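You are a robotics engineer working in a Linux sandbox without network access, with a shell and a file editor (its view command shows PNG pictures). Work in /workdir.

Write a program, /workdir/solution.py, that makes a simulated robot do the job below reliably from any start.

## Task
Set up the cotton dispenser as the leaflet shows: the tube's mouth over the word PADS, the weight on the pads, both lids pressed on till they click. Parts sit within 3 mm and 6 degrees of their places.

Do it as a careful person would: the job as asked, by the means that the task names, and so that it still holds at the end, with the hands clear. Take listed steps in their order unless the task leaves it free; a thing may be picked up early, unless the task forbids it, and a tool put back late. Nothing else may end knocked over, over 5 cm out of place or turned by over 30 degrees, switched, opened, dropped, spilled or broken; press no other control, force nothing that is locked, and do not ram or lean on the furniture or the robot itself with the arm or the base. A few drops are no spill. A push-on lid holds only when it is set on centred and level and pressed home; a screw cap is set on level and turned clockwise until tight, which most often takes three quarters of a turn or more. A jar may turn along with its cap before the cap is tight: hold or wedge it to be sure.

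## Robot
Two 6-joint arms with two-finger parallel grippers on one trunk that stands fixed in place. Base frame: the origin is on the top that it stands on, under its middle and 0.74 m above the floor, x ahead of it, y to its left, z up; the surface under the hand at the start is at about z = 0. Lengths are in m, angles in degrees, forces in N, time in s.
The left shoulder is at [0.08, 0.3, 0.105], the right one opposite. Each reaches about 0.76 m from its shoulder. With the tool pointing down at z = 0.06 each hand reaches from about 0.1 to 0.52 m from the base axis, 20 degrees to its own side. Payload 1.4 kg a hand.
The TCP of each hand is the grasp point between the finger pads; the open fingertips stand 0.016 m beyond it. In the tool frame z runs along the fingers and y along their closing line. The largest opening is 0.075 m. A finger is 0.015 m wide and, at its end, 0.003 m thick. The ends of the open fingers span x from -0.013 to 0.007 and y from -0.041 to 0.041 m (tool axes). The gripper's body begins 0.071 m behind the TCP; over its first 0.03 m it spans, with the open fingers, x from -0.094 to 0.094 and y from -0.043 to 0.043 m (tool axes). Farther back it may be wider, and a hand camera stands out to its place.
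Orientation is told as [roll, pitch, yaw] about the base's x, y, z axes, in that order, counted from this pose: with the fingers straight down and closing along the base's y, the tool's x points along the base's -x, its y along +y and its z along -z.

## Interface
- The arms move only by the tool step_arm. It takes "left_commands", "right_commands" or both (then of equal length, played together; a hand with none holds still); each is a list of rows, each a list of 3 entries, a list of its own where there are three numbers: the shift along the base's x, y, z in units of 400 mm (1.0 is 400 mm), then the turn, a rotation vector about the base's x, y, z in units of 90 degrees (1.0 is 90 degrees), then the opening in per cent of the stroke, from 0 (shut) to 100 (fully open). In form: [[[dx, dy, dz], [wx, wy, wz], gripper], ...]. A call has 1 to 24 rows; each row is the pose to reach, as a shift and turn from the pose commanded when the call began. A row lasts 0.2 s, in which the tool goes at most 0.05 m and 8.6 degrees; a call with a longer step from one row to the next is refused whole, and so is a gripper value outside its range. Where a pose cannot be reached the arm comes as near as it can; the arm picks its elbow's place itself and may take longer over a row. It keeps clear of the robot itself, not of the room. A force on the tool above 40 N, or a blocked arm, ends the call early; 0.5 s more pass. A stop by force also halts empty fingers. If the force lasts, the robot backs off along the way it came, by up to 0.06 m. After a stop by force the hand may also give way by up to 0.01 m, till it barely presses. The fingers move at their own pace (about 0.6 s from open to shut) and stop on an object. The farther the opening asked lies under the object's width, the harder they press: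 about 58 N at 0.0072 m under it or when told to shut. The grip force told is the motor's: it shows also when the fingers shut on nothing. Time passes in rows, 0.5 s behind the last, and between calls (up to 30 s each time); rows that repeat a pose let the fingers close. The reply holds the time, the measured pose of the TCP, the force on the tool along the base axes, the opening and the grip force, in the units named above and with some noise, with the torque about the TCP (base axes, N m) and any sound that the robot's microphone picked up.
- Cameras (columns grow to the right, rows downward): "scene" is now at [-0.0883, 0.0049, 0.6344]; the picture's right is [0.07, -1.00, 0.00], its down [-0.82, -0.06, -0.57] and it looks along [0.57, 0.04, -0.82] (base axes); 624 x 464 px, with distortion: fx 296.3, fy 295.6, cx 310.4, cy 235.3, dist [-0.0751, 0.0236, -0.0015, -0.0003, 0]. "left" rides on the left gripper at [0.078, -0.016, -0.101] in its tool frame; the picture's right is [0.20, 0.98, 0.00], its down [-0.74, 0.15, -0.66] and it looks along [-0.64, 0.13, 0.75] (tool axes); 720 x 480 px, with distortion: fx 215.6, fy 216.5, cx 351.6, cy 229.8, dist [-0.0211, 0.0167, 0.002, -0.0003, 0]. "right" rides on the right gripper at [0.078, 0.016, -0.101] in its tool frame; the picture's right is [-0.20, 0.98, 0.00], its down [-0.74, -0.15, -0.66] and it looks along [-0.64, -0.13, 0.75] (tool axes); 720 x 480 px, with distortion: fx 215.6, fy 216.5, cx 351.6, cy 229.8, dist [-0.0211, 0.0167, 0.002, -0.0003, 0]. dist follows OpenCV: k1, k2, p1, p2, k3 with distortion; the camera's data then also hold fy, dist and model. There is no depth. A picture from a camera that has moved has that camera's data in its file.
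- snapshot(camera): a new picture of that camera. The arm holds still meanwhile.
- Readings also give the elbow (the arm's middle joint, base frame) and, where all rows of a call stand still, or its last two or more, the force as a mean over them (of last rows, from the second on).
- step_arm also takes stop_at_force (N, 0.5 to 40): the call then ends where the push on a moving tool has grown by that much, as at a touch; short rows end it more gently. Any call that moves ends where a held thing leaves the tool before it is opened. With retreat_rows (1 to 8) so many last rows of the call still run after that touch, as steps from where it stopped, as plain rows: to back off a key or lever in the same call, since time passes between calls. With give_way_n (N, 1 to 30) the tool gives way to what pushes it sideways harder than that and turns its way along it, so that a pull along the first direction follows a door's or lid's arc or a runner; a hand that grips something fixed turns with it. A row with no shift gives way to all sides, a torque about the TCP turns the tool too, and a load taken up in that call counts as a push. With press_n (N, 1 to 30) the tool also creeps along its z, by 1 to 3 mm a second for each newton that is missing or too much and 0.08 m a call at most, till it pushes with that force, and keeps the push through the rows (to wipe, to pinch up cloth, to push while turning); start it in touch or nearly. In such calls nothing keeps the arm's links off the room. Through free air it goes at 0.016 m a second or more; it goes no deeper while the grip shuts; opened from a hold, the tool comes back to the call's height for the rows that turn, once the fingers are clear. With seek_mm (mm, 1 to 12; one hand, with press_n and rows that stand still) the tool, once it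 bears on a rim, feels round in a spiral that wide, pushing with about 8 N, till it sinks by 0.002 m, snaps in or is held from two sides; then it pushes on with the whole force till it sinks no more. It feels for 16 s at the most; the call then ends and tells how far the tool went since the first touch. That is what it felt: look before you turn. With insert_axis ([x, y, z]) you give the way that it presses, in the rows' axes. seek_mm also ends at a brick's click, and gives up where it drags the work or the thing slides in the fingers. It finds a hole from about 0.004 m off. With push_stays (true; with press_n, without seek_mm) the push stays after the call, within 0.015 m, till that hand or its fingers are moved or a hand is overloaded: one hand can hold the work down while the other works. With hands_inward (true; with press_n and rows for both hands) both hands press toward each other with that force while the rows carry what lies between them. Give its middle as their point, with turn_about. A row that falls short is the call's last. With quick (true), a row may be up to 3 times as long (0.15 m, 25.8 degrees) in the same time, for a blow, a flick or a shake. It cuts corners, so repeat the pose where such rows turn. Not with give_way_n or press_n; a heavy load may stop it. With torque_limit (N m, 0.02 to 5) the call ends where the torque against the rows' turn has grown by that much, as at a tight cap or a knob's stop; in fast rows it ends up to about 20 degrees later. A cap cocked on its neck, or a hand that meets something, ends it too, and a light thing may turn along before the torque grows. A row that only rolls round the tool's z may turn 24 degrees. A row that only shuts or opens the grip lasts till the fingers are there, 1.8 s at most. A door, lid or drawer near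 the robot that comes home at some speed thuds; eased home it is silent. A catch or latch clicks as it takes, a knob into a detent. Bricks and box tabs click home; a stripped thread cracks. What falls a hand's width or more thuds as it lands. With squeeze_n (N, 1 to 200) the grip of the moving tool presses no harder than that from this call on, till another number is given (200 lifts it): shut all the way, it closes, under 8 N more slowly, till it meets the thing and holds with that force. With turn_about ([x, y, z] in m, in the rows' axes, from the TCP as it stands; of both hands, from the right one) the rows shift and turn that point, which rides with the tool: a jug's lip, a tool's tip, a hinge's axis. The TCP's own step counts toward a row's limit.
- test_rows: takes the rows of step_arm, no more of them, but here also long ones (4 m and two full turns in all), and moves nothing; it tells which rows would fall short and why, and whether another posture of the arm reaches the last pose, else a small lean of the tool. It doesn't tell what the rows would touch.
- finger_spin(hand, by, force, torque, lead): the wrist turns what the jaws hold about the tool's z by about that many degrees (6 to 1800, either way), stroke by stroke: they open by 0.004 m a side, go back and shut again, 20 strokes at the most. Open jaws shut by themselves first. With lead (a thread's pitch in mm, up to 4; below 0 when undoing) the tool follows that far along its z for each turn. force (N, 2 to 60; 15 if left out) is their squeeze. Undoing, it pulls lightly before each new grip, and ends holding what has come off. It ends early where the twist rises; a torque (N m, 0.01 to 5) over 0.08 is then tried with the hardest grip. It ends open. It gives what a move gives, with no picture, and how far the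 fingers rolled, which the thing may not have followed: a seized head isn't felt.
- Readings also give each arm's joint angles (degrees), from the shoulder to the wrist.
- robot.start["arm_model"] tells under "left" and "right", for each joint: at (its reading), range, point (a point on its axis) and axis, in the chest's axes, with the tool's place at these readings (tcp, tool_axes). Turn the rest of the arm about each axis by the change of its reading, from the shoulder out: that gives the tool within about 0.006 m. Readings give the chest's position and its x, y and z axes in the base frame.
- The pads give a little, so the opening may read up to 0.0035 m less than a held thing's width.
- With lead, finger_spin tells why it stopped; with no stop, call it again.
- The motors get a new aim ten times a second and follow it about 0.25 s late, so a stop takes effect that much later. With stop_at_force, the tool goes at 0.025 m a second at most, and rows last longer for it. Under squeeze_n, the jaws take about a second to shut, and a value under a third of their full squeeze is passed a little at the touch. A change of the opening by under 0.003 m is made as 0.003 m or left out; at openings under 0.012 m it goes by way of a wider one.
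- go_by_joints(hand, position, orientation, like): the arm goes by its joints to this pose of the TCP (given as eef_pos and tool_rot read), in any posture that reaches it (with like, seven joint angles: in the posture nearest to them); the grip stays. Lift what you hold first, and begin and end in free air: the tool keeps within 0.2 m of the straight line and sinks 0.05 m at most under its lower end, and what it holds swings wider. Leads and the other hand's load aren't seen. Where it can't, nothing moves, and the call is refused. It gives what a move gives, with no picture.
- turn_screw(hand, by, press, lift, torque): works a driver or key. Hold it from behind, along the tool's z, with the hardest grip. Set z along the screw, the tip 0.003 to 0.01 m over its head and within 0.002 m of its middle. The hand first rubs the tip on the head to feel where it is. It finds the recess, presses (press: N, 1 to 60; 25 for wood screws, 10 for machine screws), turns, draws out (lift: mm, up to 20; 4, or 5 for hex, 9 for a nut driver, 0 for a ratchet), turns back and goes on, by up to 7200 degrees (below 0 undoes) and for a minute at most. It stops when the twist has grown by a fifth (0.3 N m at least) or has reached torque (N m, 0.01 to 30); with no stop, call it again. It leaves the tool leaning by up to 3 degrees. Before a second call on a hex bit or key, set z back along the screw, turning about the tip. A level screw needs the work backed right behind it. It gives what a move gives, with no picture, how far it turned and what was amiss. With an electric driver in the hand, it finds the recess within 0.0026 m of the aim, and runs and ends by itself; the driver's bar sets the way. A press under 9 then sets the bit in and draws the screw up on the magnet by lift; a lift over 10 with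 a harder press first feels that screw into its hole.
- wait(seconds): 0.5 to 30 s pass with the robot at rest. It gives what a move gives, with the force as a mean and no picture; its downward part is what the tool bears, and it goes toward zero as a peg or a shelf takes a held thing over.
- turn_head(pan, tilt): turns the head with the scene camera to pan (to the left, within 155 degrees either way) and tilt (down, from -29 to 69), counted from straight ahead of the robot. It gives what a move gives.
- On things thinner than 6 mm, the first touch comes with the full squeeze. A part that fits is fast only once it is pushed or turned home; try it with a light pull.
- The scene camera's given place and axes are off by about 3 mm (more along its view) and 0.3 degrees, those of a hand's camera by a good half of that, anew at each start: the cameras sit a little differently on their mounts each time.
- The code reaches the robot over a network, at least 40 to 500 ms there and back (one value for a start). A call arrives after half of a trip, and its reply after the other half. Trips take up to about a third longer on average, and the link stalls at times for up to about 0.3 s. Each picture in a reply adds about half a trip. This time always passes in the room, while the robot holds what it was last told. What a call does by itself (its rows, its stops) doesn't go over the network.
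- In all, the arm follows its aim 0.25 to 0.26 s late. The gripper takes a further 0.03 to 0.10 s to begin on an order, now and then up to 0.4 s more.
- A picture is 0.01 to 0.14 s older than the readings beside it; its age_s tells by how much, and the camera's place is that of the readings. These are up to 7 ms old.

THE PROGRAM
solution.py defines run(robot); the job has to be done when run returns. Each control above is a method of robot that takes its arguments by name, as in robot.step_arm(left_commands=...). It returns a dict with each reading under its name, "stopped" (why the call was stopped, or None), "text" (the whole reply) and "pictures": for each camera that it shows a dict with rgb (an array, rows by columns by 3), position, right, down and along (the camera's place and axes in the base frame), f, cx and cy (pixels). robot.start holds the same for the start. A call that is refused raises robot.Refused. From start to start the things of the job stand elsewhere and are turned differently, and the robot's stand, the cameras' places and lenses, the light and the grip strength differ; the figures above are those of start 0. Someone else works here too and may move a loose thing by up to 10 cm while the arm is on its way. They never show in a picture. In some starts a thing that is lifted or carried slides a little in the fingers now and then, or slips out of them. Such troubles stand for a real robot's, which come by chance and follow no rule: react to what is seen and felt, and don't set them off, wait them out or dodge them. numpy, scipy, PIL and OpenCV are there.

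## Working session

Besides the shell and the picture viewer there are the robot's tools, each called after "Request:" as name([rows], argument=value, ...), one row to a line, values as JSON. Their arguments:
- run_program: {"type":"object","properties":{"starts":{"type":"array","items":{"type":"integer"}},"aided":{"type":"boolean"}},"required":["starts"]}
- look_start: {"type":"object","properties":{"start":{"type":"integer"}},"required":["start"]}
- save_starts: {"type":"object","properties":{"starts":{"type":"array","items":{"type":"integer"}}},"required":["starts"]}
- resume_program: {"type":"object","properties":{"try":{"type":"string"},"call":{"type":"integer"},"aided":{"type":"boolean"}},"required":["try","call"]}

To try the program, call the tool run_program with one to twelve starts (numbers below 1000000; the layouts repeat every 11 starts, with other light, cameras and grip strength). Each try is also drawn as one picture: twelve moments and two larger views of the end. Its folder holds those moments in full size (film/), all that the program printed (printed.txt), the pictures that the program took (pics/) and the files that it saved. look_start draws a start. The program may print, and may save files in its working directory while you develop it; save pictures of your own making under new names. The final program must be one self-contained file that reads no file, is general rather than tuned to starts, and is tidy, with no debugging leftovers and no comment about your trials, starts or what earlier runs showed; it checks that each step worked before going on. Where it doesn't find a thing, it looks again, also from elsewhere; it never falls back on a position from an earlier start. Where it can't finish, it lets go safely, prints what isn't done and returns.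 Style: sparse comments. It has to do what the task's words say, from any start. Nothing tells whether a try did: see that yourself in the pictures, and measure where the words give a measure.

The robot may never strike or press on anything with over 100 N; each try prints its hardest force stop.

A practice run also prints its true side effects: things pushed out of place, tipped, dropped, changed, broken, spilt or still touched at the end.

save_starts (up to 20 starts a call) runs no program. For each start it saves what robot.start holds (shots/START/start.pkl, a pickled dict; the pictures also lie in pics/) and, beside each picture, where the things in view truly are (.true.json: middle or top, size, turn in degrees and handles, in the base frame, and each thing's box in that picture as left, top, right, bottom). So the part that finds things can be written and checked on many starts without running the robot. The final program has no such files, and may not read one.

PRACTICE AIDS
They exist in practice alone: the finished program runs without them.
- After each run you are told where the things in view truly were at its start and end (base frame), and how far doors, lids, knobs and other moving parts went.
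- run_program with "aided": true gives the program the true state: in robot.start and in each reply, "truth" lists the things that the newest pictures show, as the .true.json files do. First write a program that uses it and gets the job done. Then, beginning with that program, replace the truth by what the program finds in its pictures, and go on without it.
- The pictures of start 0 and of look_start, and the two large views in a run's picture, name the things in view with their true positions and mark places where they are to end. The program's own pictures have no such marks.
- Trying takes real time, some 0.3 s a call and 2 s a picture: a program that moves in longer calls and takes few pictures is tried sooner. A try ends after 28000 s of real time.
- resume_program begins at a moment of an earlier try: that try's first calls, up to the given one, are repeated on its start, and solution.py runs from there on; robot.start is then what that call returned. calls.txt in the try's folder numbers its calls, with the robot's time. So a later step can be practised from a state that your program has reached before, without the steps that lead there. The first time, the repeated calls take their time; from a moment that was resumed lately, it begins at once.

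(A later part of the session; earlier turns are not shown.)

```bash
cd /workdir && cat src/h_sight.py src/i_plan.py
```

```text
# ---------------------------------------------------------------- looking

RESTING = sigmas(10, 0.25, 0.1, 12)
MODEL_ERROR = np.diag(sigmas(0.12, 0.2, 0.1, 0.15) ** 2)


def stances(part):
    if part in LEAFLETS:
        return [upright(0, 0, 0, a * DEG) @ LEAFLET_STANCE for a in range(-108, -71, 3)]
    step = {BLOCK: 6, TUBE: 30, TONER: 30}.get(part, 11.25) * DEG
    return [upright(0, 0, 0, a) for a in np.arange(0, max(part.period - 0.01, 0.01), step)]


class Sight:
    """Takes pictures and feeds what they show to the filter."""

    def __init__(self, robot, world, arms):
        self.robot, self.world, self.arms = robot, world, arms

    def take(self, camera):
        return self.prepare(View(camera, self.robot.snapshot(camera=camera)['pictures'][camera]))

    def prepare(self, view):
        world = self.world
        if view.name == 'scene':
            world.told['scene'] = view.told
        else:
            arm = self.arms[view.name]
            arm.q = inverse(arm.hand, view.told @ inv(world.told[arm.hand]))
            world.move(arm.hand, arm.q, arm.heading)
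        back = inv(world.pose(view.name))
        around = unit(np.array([d for d in product((-1, 0, 1), repeat=3) if any(d)]))
        for hand, arm in self.arms.items():
            if hand == view.name:
                for hull in gripper_hulls(arm.width):
                    view.cover(apply(back @ world.pose(arm.tool), hull))
            else:
                centres, radii = balls(hand, (arm.q + world.offset(hand))[None], arm.width)
                for centre, radius in zip(centres[0], radii):
                    view.cover(apply(back @ world.stand(hand), centre + around * max(0.8 * radius, 0.012)))
        return view

    def find_fingers(self, view):
        """Calibrates a hand camera against the fingers in its picture."""
        arm = self.arms[view.name]
        M, H = self.world.relative(view.name, arm.tool)
        fit = view.fit(finger_shape(arm.width), M, H @ self.world.cov @ H.T + MODEL_ERROR, masked=False)
        if fit and fit.quality > 0.6:
            self.world.update(H, fit.info, fit.pull, MODEL_ERROR)

    def find_line(self, view, axis, span, mix, half):
        """Where a line on the table that stands out in the colour mix crosses an axis, or None."""
        far, along = np.arange(*span, 0.003), np.arange(-0.05, 0.55, 0.005)
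        P = np.zeros((len(far), len(along), 3))
        P[..., axis], P[..., 1 - axis] = far[:, None], along
        P = apply(inv(self.world.pose(view.name)), P)
        uv = view.project(P)
        tone = np.where(view.shows(P, uv), np.log(view.sample(uv) + 1) @ mix, np.nan)
        ridge = tone[half:-half] - np.maximum(tone[:-2 * half], tone[2 * half:])
        ridge = np.nan_to_num(ridge.clip(-0.1, 0.15)).mean(1)
        return far[half + ridge.argmax()] if ridge.max() > 0.015 else None

    def screens(self, view, part):
        back = inv(self.world.pose(view.name))
        return [(other.shape, back @ self.world.pose(other)) for other in self.world.parts()
                if other is not part and other.shape.solids]

    def share(self, view, part, M):
        """How much of the part's outline nothing hides."""
        whole = view.outline(part.shape, M, framed=False)
        return len(view.outline(part.shape, M, self.screens(view, part))) / max(len(whole), 1)

    def observe(self, view, part, slack=None):
        """Whether the part shows where it is believed to be; None if that place can't be seen.

        slack is the covariance of a disturbance that it may or may not have met.
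        """
        world, screens = self.world, self.screens(view, part)
        M, H = world.relative(view.name, part)
        if self.share(view, part, M) < 0.3:
            return None
        prior = H @ world.cov @ H.T + 4 * MODEL_ERROR
        fit = view.fit(part.shape, M, prior, screens)
        if slack is not None:
            loose = view.fit(part.shape, M, prior + slack, screens)
            if loose and loose.quality > part.proof and (
                    not fit or loose.quality > fit.quality + 0.04 or fit.strain > 14):
                world.loosen(part, slack)
                fit = loose
        if not fit or fit.quality < part.proof or fit.strain > 40:
            return False
        world.update(H, fit.info, fit.pull, MODEL_ERROR * max(1.0, (np.linalg.norm(M[:3, 3]) / 0.2) ** 2))
        return True

    def candidates(self, view, part, poses, area):
        """Scores and poses of the part's fits to what other parts don't explain, best first."""
        world, camera, covered = self.world, self.world.pose(view.name), view.covered.copy()
        for other in world.parts():
            if other is not part:
                view.cover(apply(inv(camera) @ world.pose(other), other.hull), 1)
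        shape, found = part.shape.on_table(), []
        for T in view.scan(shape, camera, poses, area):
            A, M = adjoint(frame(R=T[:3, :3].T)), inv(camera) @ T
            fit = view.refine(shape, M, A * sigmas(4, 4, 0.7, 3 if part.radius > 0.1 else 12) ** 2 @ A.T, M)
            if fit and fit.count > 20:
                seen, whole = (view.outline(shape, fit.pose, framed=f)[:, 11].sum() + 1 for f in (True, False))
                score = (view.support(shape, fit.pose) + 2 * fit.quality * seen) / 3 / max(seen, 0.7 * whole)
                found.append((score - 0.003 * fit.strain, T))
        view.covered = covered
        return sorted(found, key=lambda f: -f[0])

    def face(self, view, part):
        """Tries a round part at all turns, and takes the one at which its front fits best."""
        M, _ = self.world.relative(view.name, part)
        turns = upright(0, 0, 0, np.arange(0, 360, 6) * DEG)
        support = [view.support(part.shape, M @ turn) for turn in turns]
        if max(support) > max(support[-1:] + support[:2]) + 2:
            self.world.put(part, self.world.pose(part) @ turns[np.argmax(support)], np.zeros(6))
            self.world.loosen(part, self.world.jolt(part, RESTING))
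            self.observe(view, part)

    def search(self, view, part, area, shunned=()):
        """Looks for the part on the table, and enters it if it is found."""
        self.world.forget(part)
        for score, T in self.candidates(view, part, stances(part), area):
            if score > part.proof - 0.05 and all(np.linalg.norm(T[:2, 3] - spot) > 0.012 for spot in shunned):
                self.world.put(part, T, np.zeros(6))
                self.world.loosen(part, self.world.jolt(part, sigmas(10, 5, 2, 3) if part in LEAFLETS else RESTING))
                if self.observe(view, part):
                    if part in (TUBE, TONER):
                        self.face(view, part)
                    return True
                self.world.forget(part)
        return False


# ---------------------------------------------------------------- planning

YAWS = np.arange(0, 360, 7.5) * DEG
TILTS = np.arange(-10, 61, 5) * DEG
ATTITUDES = pointing(YAWS[None, :], TILTS[:, None])


def grasps(part):
    """Tool poses in the part's frame, by tilt and yaw, with the finger pads on its axis."""
    height = part.tip + (6 * np.cos(TILTS) + 5.5 * np.abs(np.sin(TILTS))) * MM
    return frame(UP * height[:, None, None] - ATTITUDES[..., 2] * 10 * MM, ATTITUDES)


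def gape(part):
    return min(part.width + 24 * MM, STROKE)


def sunk(part):
    """Height of the part's foot in its home when the fingers let go; wide grips can't follow it in."""
    return max(part.seat[2, 3], part.entry + 3 * MM - part.tip if part in (PADS, BUDS) else 0)


def depth_into(body, P):
    """Signed distance of points from a part's solids."""
    best = np.inf
    for hx, hy, z0, z1 in body:
        x, y, z = np.abs(P[..., 0]), np.abs(P[..., 1]), np.abs(P[..., 2] - (z0 + z1) / 2) - (z1 - z0) / 2
        d = np.array([x - hx, y - hy, z] if hy else [np.hypot(x, y) - hx, z])
        best = np.minimum(best, np.linalg.norm(d.clip(0), axis=0) + np.minimum(d.max(0), 0))
    return best


class Planner:
    """Chooses postures and ways that keep clear of everything known."""

    def __init__(self, world, arms):
        self.world, self.arms, self.wall = world, arms, 0.9

    def clearance(self, hand, q, width, ignore=(), load=None):
        """Least distance for each posture; load holds the points of a carried part in the tool frame."""
        world = self.world
        P, radii = balls(hand, q + world.offset(hand), width)
        P = apply(world.stand(hand), P)
        if load is not None:
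            P, radii = np.concatenate([apply(world.reach(hand, q), load), P], 1), np.r_[np.zeros(len(load)), radii]
        gaps = [P[..., 2] + 0.01, self.wall - P[..., 1], np.hypot(P[..., 0], P[..., 1]) - 0.045]
        for part in world.parts():
            if part not in ignore and world.parent[part] != (hand, 'tool'):
                gaps.append(depth_into(part.body, apply(inv(world.pose(part)), P)))
        for other in self.arms.values():
            if other.hand != hand:
                centres, sizes = balls(other.hand, other.q[None], other.width)
                gaps += [np.linalg.norm(P - c, axis=-1) - r - 0.02 for c, r in zip(centres[0, ::3], sizes[::3])]
        return (np.min(gaps, 0) - radii).min(1)

    def cost(self, hand, poses, width, ignore=(), lifts=(0,)):
        """How awkward each tool pose is, with the ways straight up from it; inf if it won't do."""
        q = self.world.aim(hand, raised(poses.reshape(-1, 4, 4), np.array(lifts)[:, None]))
        slack = leeway(q).min(0)
        able = slack > 2.5 * DEG
        cost = np.full(len(slack), np.inf)
        if able.any():
            gap = np.min([self.clearance(hand, level[able], width, ignore) for level in q], 0)
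            eye = apply(forward(hand, q[0, able]), self.world.told[hand][None, :3, 3])[:, 0] - ROOTS[hand]
            cost[able] = (((q[0, able, 4:] / [50 * DEG, 70 * DEG]) ** 2).sum(1)
                          + ((10 * DEG - slack[able]).clip(0) / (3.5 * DEG)) ** 2
                          + ((0.1 - np.hypot(eye[:, 0], eye[:, 1])).clip(0) / 0.015) ** 2
                          + np.where(gap > 2 * MM, ((0.022 - gap).clip(0) / 0.005) ** 2, np.inf))
        return cost.reshape(poses.shape[:-2])

    def first_able(self, options):
        """The cheapest of (cost, hand, tool poses, result) that the robot itself says it can reach."""
        for cost, hand, poses, result in sorted(options, key=lambda option: option[0])[:30]:
            if np.isfinite(cost) and self.arms[hand].can_reach(self.world.aim(hand, np.array(poses))):
                return self.arms[hand], result
        return None

    def transfers(self, part, start, goal, rise):
        """Options to take the part from start to goal, coming down by rise; they give grasp and turn."""
        G, clear = grasps(part), part.height - part.tip + 0.025
        step = max(1, round(part.period / YAWS[1]))
        bias = ((TILTS - 15 * DEG) / (12 * DEG if part is WEIGHT else 20 * DEG)) ** 2
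        options = []
        for hand in self.arms:
            take = self.cost(hand, start @ G, gape(part), [part], (0, clear / 2, clear))
            give = self.cost(hand, goal @ G, part.width + 8 * MM, [part] + [part.home] * (part.home is not BLOCK),
                             (0, clear / 2, max(rise, clear)))
            for t, k in product(range(len(TILTS)), range(step if part.period != 90 * DEG else 1)):
                j = k + step * give[t, k::step].argmin()
                for i in k + step * np.argsort(take[t, k::step])[:6]:
                    poses = [raised(start @ G[t, i], clear), start @ G[t, i], goal @ G[t, j]]
                    options.append((bias[t] + take[t, i] + give[t, j], hand, poses, (G[t, i], YAWS[j] - YAWS[i])))
        return options

    def best(self, hands, poses, width, ignore=(), lifts=(0,), bias=lambda hand: 0):
        """The handiest arm and pose among the tool poses, or None."""
        options = []
        for hand in hands:
            cost = (self.cost(hand, poses, width, ignore, lifts) + bias(hand)).ravel()
            options += [(cost[i], hand, [T], T) for i in np.argsort(cost)[:30] for T in [poses.reshape(-1, 4, 4)[i]]]
        return self.first_able(options)

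    def viewpoint(self, hands, point, height):
        """An arm and a pose at the given height from which its camera sees the point."""
        poses = frame(point - ATTITUDES[..., 2] * ((height - point[2]) / np.cos(TILTS))[:, None, None], ATTITUDES)
        return self.best(hands, poses, STROKE, bias=lambda hand: ((TILTS[:, None] - 10 * DEG) / (20 * DEG)) ** 2)

    def line(self, arm, T):
        """Postures along the straight way to a tool pose."""
        start = self.world.pose(arm.tool)
        way = untwist(inv(start) @ T)
        path = self.world.aim(arm.hand, np.array([start @ twist(way * t) for t in np.linspace(0.125, 1, 8)]))
        if leeway(path).min() < min(0.0, leeway(arm.q) - DEG):
            raise Trouble(f'the {arm.hand} arm has no straight way to its goal')
        return path

    def via(self, hand, q, height, band):
        """A posture like q with the tool at the given height, drawn into a band round the shoulder."""
        T = forward(hand, q)
        out = (T[:3, 3] - ROOTS[hand]) * [1, 1, 0]
        point = ROOTS[hand] * [1, 1, 0] + unit(out) * np.clip(np.linalg.norm(out), *band) + UP * height
        leans = spin(2, q[0]) @ spin(1, -np.arange(0, 60, 2) * DEG) @ spin(2, -q[0])
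        postures = inverse(hand, frame(point, leans @ T[:3, :3]))
        able = leeway(postures) > 4 * DEG
        return postures[able.argmax()] if able.any() else q

    def route(self, arm, goal):
        """Postures along a way to the goal posture."""
        world, hand = self.world, arm.hand
        load = next((apply(world.value[p], p.hull) for p in world.parts() if world.parent[p] == arm.tool), None)
        heights = forward(hand, np.array([arm.q, goal]))[:, 2, 3]
        ways = [[arm.q, goal]]
        for rise, band in product((0.02, 0.05, 0.08, 0.12, 0.16, 0.21), ((0, 1), (0.22, 0.4), (0.25, 0.3))):
            stops = [self.via(hand, q, max(z, heights.min() + rise), band) for q, z in zip(ways[0], heights)]
            ways.append([arm.q, *stops, goal])
        rated = []
        for stops in ways:
            path = np.vstack([np.linspace(a, b, int(np.abs(b - a).max() / (2.5 * DEG)) + 2)[1:]
                              for a, b in zip(stops, stops[1:])])
            T = world.reach(hand, path)
            low = apply(T, TIP[None] if load is None else load)[..., 2].min(1)
            gap = self.clearance(hand, path, max(arm.width, arm.opening), load=load)
            length = np.linalg.norm(np.diff(T[:, :3, 3], axis=0), axis=1).sum()
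            if gap.min() > min(0.006, gap[0] - 0.002, gap[-1] - 0.002):
                risk = 300 * ((0.035 - gap).clip(0) ** 2).sum() + 50 * ((0.05 - low).clip(0) ** 2).sum()
                rated.append((length + risk, path))
        for _, path in sorted(rated, key=lambda way: way[0])[:8]:
            if arm.can_reach(path[::-(len(path) // 8 + 1)][::-1]):
                return path
        raise Trouble(f'the {hand} arm finds no free way')
```

```bash
cd /workdir && cat dev/base.py dev/s3.py dev/p1.py dev/mont.py && ls start0/pics shots/0 shots/0/pics runs/009_start0
```

```text
import pickle,sys,time,glob,json
for f in sorted(glob.glob('/workdir/src/*.py')): exec(compile(open(f).read(),f,'exec'))
np.set_printoptions(precision=2,suppress=True,linewidth=170)
TN={'dispenser block':BLOCK,'pad tube':TUBE,'cotton pad stack':PADS,'steel weight':WEIGHT,'round bamboo lid':ROUND_LID,'square bud jar':JAR,'cotton bud sheaf':BUDS,'square bamboo lid':SQUARE_LID,'toner bottle':TONER,'dispenser leaflet':LEAFLETS[0]}
def shot_truth(s):
    T={}
    for c in ('scene','left','right'):
        for t in json.load(open(f'/workdir/shots/{s}/pics/000_{c}.true.json'))['things']:
            if t['name'] in TN: T[TN[t['name']]]=upright(*t['centre'][:2],0,t['yaw']*DEG)
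    return T
def sheet(tiles,cols,name='a'):
    h=max(t.shape[0] for t in tiles);w=max(t.shape[1] for t in tiles)
    W=np.zeros((h*((len(tiles)+cols-1)//cols),w*cols,3),np.uint8)
    for k,t in enumerate(tiles):W[k//cols*h:k//cols*h+t.shape[0],k%cols*w:k%cols*w+t.shape[1]]=t
    cv2.imwrite(f'/workdir/v/{name}.png',W)
def draw(v,items,s=3,crop=True,size=None,r=9):
    im=np.clip(v.rgb[...,::-1]*110/v.level,0,255).astype(np.uint8)
    im[v.covered>0,2]=im[v.covered>0,2]//2+50
    A=np.vstack([v.project(apply(M,v.outline(sh,M,masked=False)[:,:3])) for sh,M in items]+[np.zeros((0,2))])
    if crop and len(A): lo=np.maximum(A.min(0)-12,0).astype(int);hi=np.minimum(A.max(0)+12,v.size).astype(int)
    else: lo=v.size*0;hi=v.size
    if size: s=size/(hi-lo).max()
    im=cv2.resize(im[lo[1]:hi[1],lo[0]:hi[0]],None,fx=s,fy=s,interpolation=cv2.INTER_CUBIC)
    for u in A: cv2.circle(im,tuple(np.round(((u-lo+.5)*s-.5)*8).astype(int)),r,(0,255,255),-1,cv2.LINE_AA,3)
    return im
exec(open('dev/base.py').read())
class R: pass
tiles=[]
for s in eval(sys.argv[1]):
    r=R();r.start=S=pickle.load(open(f'shots/{s}/start.pkl','rb'));T=shot_truth(s)
    w=World();arms={h:Arm(r,h,w) for h in SIDES};sg=Sight(r,w,arms)
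    v=sg.prepare(View('scene',S['pictures']['scene']));out=[];t0=time.time()
    for p in LEAFLETS+[BLOCK,TONER,BUDS,SQUARE_LID,ROUND_LID,PADS,TUBE,WEIGHT,JAR]:
        t=time.time()
        c=sg.candidates(v,p,stances(p),TABLE if p not in LEAFLETS else [[.42,-.75],[.7,.45]])
        if not c: out.append(p.name[:4]+' none');continue
        if p in LEAFLETS:
            if c[0][0]>.4:w.put(p,c[0][2],sigmas(3,3,1,1))
            out.append('L %.2f'%c[0][0]);continue
        good=[x for x in c if p in T and np.linalg.norm((x[2]-T[p])[:2,3])<.018 and abs(wrap(yaw_of(x[2])-yaw_of(T[p]),p.period or .01))<.5];bad=[x for x in c if p not in T or np.linalg.norm((x[2]-T[p])[:2,3])>.018 or (p is BLOCK and not any(x is g for g in good))]
        sh=sg.share(v,p,inv(v.told)@T[p]) if p in T else 0
        out.append('%s %2d/%2d%s'%(p.name[:4],good[0][0]*100 if good else 0,bad[0][0]*100 if bad else 0,'h' if sh<.7 else ' '))
        if p in (WEIGHT,JAR,TONER):
            for x in ([good[0][2] if good else T.get(p,np.eye(4)),bad[0][2]] if p is not TONER else [c[0][2]]): tiles.append(draw(v,[(p.shape,inv(v.told)@x)],size=150,r=5))
        if p in T:w.put(p,good[0][2] if good else T[p],sigmas(3,3,1,1))
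    print(s,'%.0fs'%(time.time()-t0),' | '.join(out),np.array([sg.find_wall(v,1,.42) or 0,sg.find_wall(v,0,.55) or 0]),flush=True)
sheet(tiles,5,sys.argv[2])
exec(open('dev/base.py').read())
class R: pass
def layout(s):
    r=R();r.start=S=pickle.load(open(f'shots/{s}/start.pkl','rb'));T=shot_truth(s)
    if s+11<20:T={**shot_truth(s+11),**T}
    w=World();arms={h:Arm(r,h,w) for h in SIDES};sg=Sight(r,w,arms);pl=Planner(w,arms)
    v=sg.prepare(View('scene',S['pictures']['scene']))
    pl.wall=sg.find_line(v,1,(.39,.9),-MIXES[BRIGHT],10);tape=sg.find_line(v,1,(-.6,0),MIXES[BAMBOO],6)
    for p in T: w.put(p,T[p] if p not in LEAFLETS else T[p]@frame((0,-.024,0))@LEAFLET_STANCE,sigmas(1,1,1,1))
    for a in arms.values(): a.q=np.array([0,-40,15,-60,0,0])*DEG;a.can_reach=lambda q:True
    return w,arms,pl,T,tape
if __name__=='__main__':
  for s in range(11):
    w,arms,pl,T,tape=layout(s);out=[];t0=time.time()
    for p in STEPS:
        goal=w.pose(p.home)@p.seat
        if p in T:
            o=min(pl.transfers(p,T[p],raised(goal,sunk(p)-p.seat[2,3]),p.entry-sunk(p)+.015),key=lambda o:o[0])
            q=w.aim(o[1],np.array(o[2]))
            out.append('%s %s%4.1f t%2d %3d %3d'%(p.name[:3],o[1][0],o[0],round(np.arccos(-o[2][0][2,2])/DEG),*np.nan_to_num(q[1:,5]/DEG)))
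        w.put(p,p.seat,sigmas(1,1,1,1),p.home)
    print(s,'%.2f %.2f'%(pl.wall,tape),'|'.join(out))
print(time.time()-t0)
import sys
from PIL import Image, ImageDraw
# usage: mont.py out cols scale files[:l,t,r,b] ; hand pictures are turned upright (crop given after the turn)
out,cols,sc=sys.argv[1],int(sys.argv[2]),float(sys.argv[3])
ims=[]
for f in sys.argv[4:]:
    f,*c=f.split(':')
    im=Image.open(f).convert('RGB')
    if f.endswith('left.png') or f.endswith('right.png'): im=im.rotate(180)
    if c: im=im.crop([int(x) for x in c[0].split(',')])
    im=im.resize((int(im.width*sc),int(im.height*sc)),Image.LANCZOS)
    ImageDraw.Draw(im).text((2,2),'/'.join(f.split('/')[-3::2]),fill=(255,255,0))
    ims.append(im)
w=max(i.width for i in ims);h=max(i.height for i in ims)
W=Image.new('RGB',(w*cols,h*((len(ims)+cols-1)//cols)))
for k,i in enumerate(ims):W.paste(i,(w*(k%cols),h*(k//cols)))
W.save('v/'+out+'.png')
runs/009_start0:
calls.txt
film
film.png
log.pkl
out.txt
pics
printed.txt
solution.py

shots/0:
pics
start.pkl

shots/0/pics:
000_left.json
000_left.png
000_left.true.json
000_right.json
000_right.png
000_right.true.json
000_scene.json
000_scene.png
000_scene.true.json

start0/pics:
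000_left.json
000_left.png
000_right.json
000_right.png
000_scene.json
000_scene.png
```

View /workdir/start0/pics/000_scene.png

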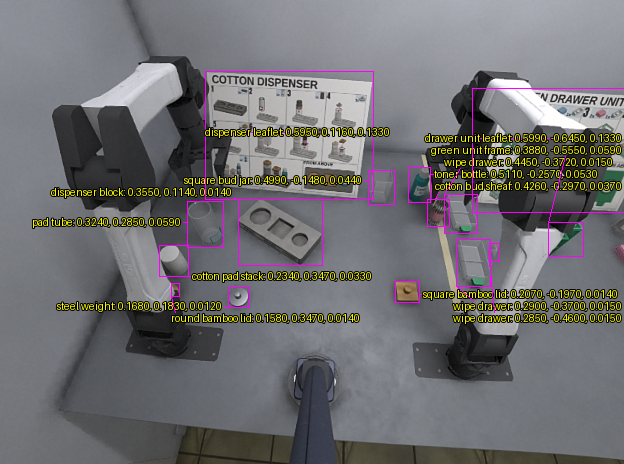

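```bash
cd /workdir && python dev/mont.py lay 3 1.0 $(for s in 1 2 3 4 5 6 7 8 9 10; do echo shots/$s/pics/000_scene.png:40,60,580,400; done) && cat dev/lib1.py dev/e7.py && python dev/p1.py
```

```text
import numpy as np, cv2, pickle
from scipy.spatial.transform import Rotation as Rot
np.set_printoptions(precision=2,suppress=True,linewidth=170)
def rv(v): return cv2.Rodrigues(np.asarray(v,float))[0]
def rz(a): return rv([0,0,np.radians(a)])
def ry(a): return rv([0,np.radians(a),0])
def rx(a): return rv([np.radians(a),0,0])
def logr(R): return Rot.from_matrix(R).as_rotvec()
DOWN=np.diag([-1.,1,-1])
def tool(yaw,tilt,roll=0): return rz(yaw)@ry(-tilt)@rz(roll)@DOWN
def pose(r,h): return np.array(r[h+'_eef_pos'],float), Rot.from_euler('xyz',r[h+'_tool_rot'],degrees=True).as_matrix()@DOWN
K6=[0,1,3,4,5,6]
class Kin:
    def __init__(s,h):
        g=1 if h=='left' else -1
        s.at=np.array([0,0,90,90,90,0.]); s.rng=np.array([[-148,173],[-88,118],[2,175],[-88,88],[2,178],[-118,118.]])
        s.pt=np.array([[.06,0,.064],[.08,0,.105],[.08,0,.369],[.325,0,.429],[.3645,0,.3551],[.325,0,.3197]])+[0,.3*g,0]
        s.ax=np.array([[0,0,-g],[0,1,0],[0,1,0],[0,1,0],[g,0,0],[0,0,g]],float)
        s.tcp=np.array([.281,.3*g,.1888]); s.R=DOWN
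    def fk(s,q):
        R=np.eye(3);t=np.zeros(3);P=[];A=[]
        for i in range(6):
            P.append(R@s.pt[i]+t);A.append(R@s.ax[i])
            Ri=cv2.Rodrigues(s.ax[i]*np.radians(q[i]-s.at[i]))[0]
            t=t+R@(s.pt[i]-Ri@s.pt[i]);R=R@Ri
        return R@s.tcp+t,R@s.R,np.array(P),np.array(A)
    def ik(s,p,R,q0=None):
        q=np.array([0,0,90,60,90,0] if q0 is None else q0,float)
        for it in range(60):
            p1,R1,P,A=s.fk(q)
            e=np.r_[p-p1,0.2*logr(R@R1.T)]
            if np.linalg.norm(e)<1e-6: break
            J=np.vstack([np.cross(A,p1-P).T,0.2*A.T])
            d=np.degrees(np.linalg.solve(J.T@J+1e-5*np.eye(6),J.T@e))
            q+=d*min(1,20/np.abs(d).max())
        m=min((q-s.rng[:,0]).min(),(s.rng[:,1]-q).min())
        return q,(m if np.linalg.norm(e)<1e-3 else -99)
class Bot:
    def __init__(s,robot):
        s.r=robot;s.last=robot.start;s.grip={'left':100,'right':100};s.log=[];s.n=0
        s.kin={h:Kin(h) for h in s.grip}
        s.cmd={h:pose(s.last,h) for h in s.grip}
    def q(s,h): return s.kin[h].ik(*pose(s.last,h),np.array(s.last[h+'_joint angles'])[K6])[0]
    def qc(s,h): return s.kin[h].ik(*s.cmd[h],np.array(s.last[h+'_joint angles'])[K6])[0]
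    def play(s,h,poses,grip=None,**kw):
        if grip is not None:s.grip[h]=grip
        for i in range(0,len(poses),24):
            p0,R0=s.cmd[h];ch=poses[i:i+24]
            rows=[[list((p-p0)/0.4),list(logr(R@R0.T)/(np.pi/2)),s.grip[h]] for p,R in ch]
            s.last=s.r.step_arm(**{h+'_commands':rows},**kw);s.cmd[h]=ch[-1]
            s.log.append(('step',s.last,dict(s.cmd)))
            if s.last['stopped']: print('STOP',s.last['stopped']);break
        return s.last
    def playq(s,h,qs,**kw): return s.play(h,[s.kin[h].fk(q)[:2] for q in qs],**kw)
    def goq(s,h,q,hold=2,**kw):
        q0=s.qc(h);n=int(np.abs(q-q0).max()/3.5)+1
        while True:
            ps=[s.kin[h].fk(q0+(q-q0)*k/n)[:2] for k in range(n+1)]
            if all(np.linalg.norm(a[0]-b[0])<.045 and np.linalg.norm(logr(a[1]@b[1].T))<.14 for a,b in zip(ps,ps[1:])):break
            n+=1
        return s.play(h,ps[1:]+[ps[-1]]*hold,**kw)
    def go(s,h,p,R=None,step=0.035,hold=2,**kw):
        p0,R0=s.cmd[h];R=R0 if R is None else R;p=np.array(p,float);w=logr(R@R0.T)
        if s.kin[h].ik(p,R)[1]<1: print('unreachable',h,p);return
        n=int(max(np.linalg.norm(p-p0)/step,np.linalg.norm(w)/.12))+1
        ps=[(p0+(p-p0)*k/n,rv(w*k/n)@R0) for k in range(1,n+1)]
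        return s.play(h,ps+[ps[-1]]*hold,**kw)
    def jgo(s,h,p,R,**kw):
        q,m=s.kin[h].ik(np.array(p,float),R)
        if m<2: print('unreachable',h,p,m);return
        return s.goq(h,q,**kw)
    def snap(s,c,tag=''):
        r=s.r.snapshot(camera=c)
        s.log.append(('snap '+c+' '+tag,r,dict(s.cmd)))
        return r
    def save(s): pickle.dump(s.log,open('log.pkl','wb'))

def run(robot):
    b=Bot(robot);rng=np.random.default_rng(0);out=open('out.txt','w')
    try:
      b.go('left',[0.40,0.292,0.22],tool(0,25));b.go('right',[0.40,-0.292,0.22],tool(0,25))
      b.jgo('left',[0.33,0.36,0.19],tool(10,18));b.jgo('right',[0.33,0.06,0.12],tool(55,35))
      for h in ('left','right'):
        s=np.array([1,1,1,1,1,1]);w=np.array([.45,1.1 if h=='left' else 1.8,1.2,1.15,1,.85])
        q0=b.qc(h)
        for name,bk,prof in (('step',.8,[1,1,1]),('ramp',.8,[.5,1,1,1]),('slow',1.2,[.4,.7,.9,1,1,1])):
            E=[]
            for k in range(8):
                t=q0+rng.uniform(-.3,.3,6)
                rows=[t-s*(bk+w)]*2+[t-s*bk*(1-a)+s*w for a in prof]+[t]
                rows=[(b.qc(h)+rows[0])/2]+rows
                rows=np.array(rows);rows[:,1]=q0[1]
                b.playq(h,rows,quick=True)
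                E.append(b.q(h)-t)
            print(h,name,np.mean(E[1:],0),np.std(E[1:],0),file=out)
        t=b.q(h)
        for d in (1,-1,1,-1,1.5,0):
            c=t.copy();c[1]+=d+np.sign(d-(b.q(h)-t)[1])*w[1];e=t.copy();e[1]+=d
            b.playq(h,[(b.qc(h)+c)/2,c,c,c,e]);print(h,'shoulder',d,b.q(h)-t,file=out)
    finally:
        b.save();out.close()
0 0.49 -0.31 tub l 0.7 t15  38 -38|pad l 0.2 t20  24  -1|wei l 4.6 t15  33  -1|rou l 0.7 t15  48  -1|jar r 0.7 t30 -16   4|bud r 0.6 t30   0  -2|squ l 0.5 t20 -15   2|ton r 3.4 t30  60 -48
1 0.49 -0.30 tub l 0.1 t15  10 -16|pad l 0.1 t20   1  -1|wei l 4.4 t15  14  -1|rou l 0.1 t20  15  -1|jar r 0.5 t25 -14  21|bud r 0.6 t30  -3   6|squ l 1.2 t25 -42  16|ton r 2.6 t25  48 -35
2 0.49 -0.32 tub l 0.0 t15   5  -3|pad l 0.2 t20 -26   3|wei l 4.7 t15  41   3|rou l 0.4 t15  34   3|jar r 3.2 t40   2  70|bud r 1.5 t35  -1  34|squ l 0.8 t15 -30 -20|ton r 1.4 t25  43  34
3 0.60 -0.21 tub l 0.2 t15  21 -15|pad l 0.8 t20  56   0|wei l 4.7 t15  41   0|jar r 4.7 t45  77  27|bud l 0.8 t20   1 -48|squ l 0.7 t15 -26  19|ton r 1.5 t30  54   4
4 0.49 -0.31 tub l 0.0 t15  -1   1|pad l 0.2 t20 -20   1|wei l 4.5 t15  23   1|rou l 0.1 t15   9   1|jar r 5.1 t50  22  63|bud l 0.2 t20   0 -21|squ l 0.8 t15 -13 -35|ton r 1.6 t25  29  14
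5 0.50 -0.31 tub l 0.1 t15   9 -15|pad l 0.1 t20  -2   0|wei l 4.9 t15  50   0|jar r 0.6 t25 -26  25|bud r 0.6 t30  -1   3|squ l 0.7 t15 -12  25|ton r 2.1 t20  66 -15
6 0.48 -0.31 tub l 0.1 t15  16 -15|pad l 2.4 t35  69   0|wei l 4.7 t15  41   0|rou l 0.2 t20  19   0|jar r 0.9 t30 -15  30|bud r 0.6 t30   0   8|squ l 0.6 t15   9  23|ton r 2.6 t25  53 -24
7 0.64 -0.16 tub l 0.0 t15   8  -2|pad l 0.3 t20   0  -2|wei l 4.9 t15  48  -2|rou l 0.1 t20   0  -2|jar r 3.0 t45 -37   9|bud r 3.1 t50   2  -2|squ l 0.5 t15  -1   1|ton r 1.2 t35  21  -9
8 0.49 -0.31 tub l 0.3 t15 -23  24|pad l 0.1 t20 -17   2|wei l 4.4 t15   9   2|rou l 0.6 t15  49   2|jar r 2.6 t35 -32  63|bud r 1.1 t30   3  38|squ l 0.8 t25   7 -22|ton r 1.4 t25  48  29
9 0.50 -0.31 tub l 0.0 t15  -1  -5|pad l 0.3 t20 -31   1|wei l 4.4 t15  19   1|rou l 0.7 t15  46   1|jar r 2.4 t35  41  48|bud l 1.1 t30   0 -43|squ l 1.2 t15 -35  39|ton r 1.4 t25  53  16
10 0.54 -0.27 tub l 0.0 t15 -11   8|pad l 0.1 t20   0   1|wei l 4.7 t15  31   1|rou l 0.0 t15   8   1|jar r 1.0 t20  56  24|bud r 1.4 t25 -58   9|squ l 0.8 t15  17  35|ton r 1.7 t25  65  -9
0.8916330337524414
```

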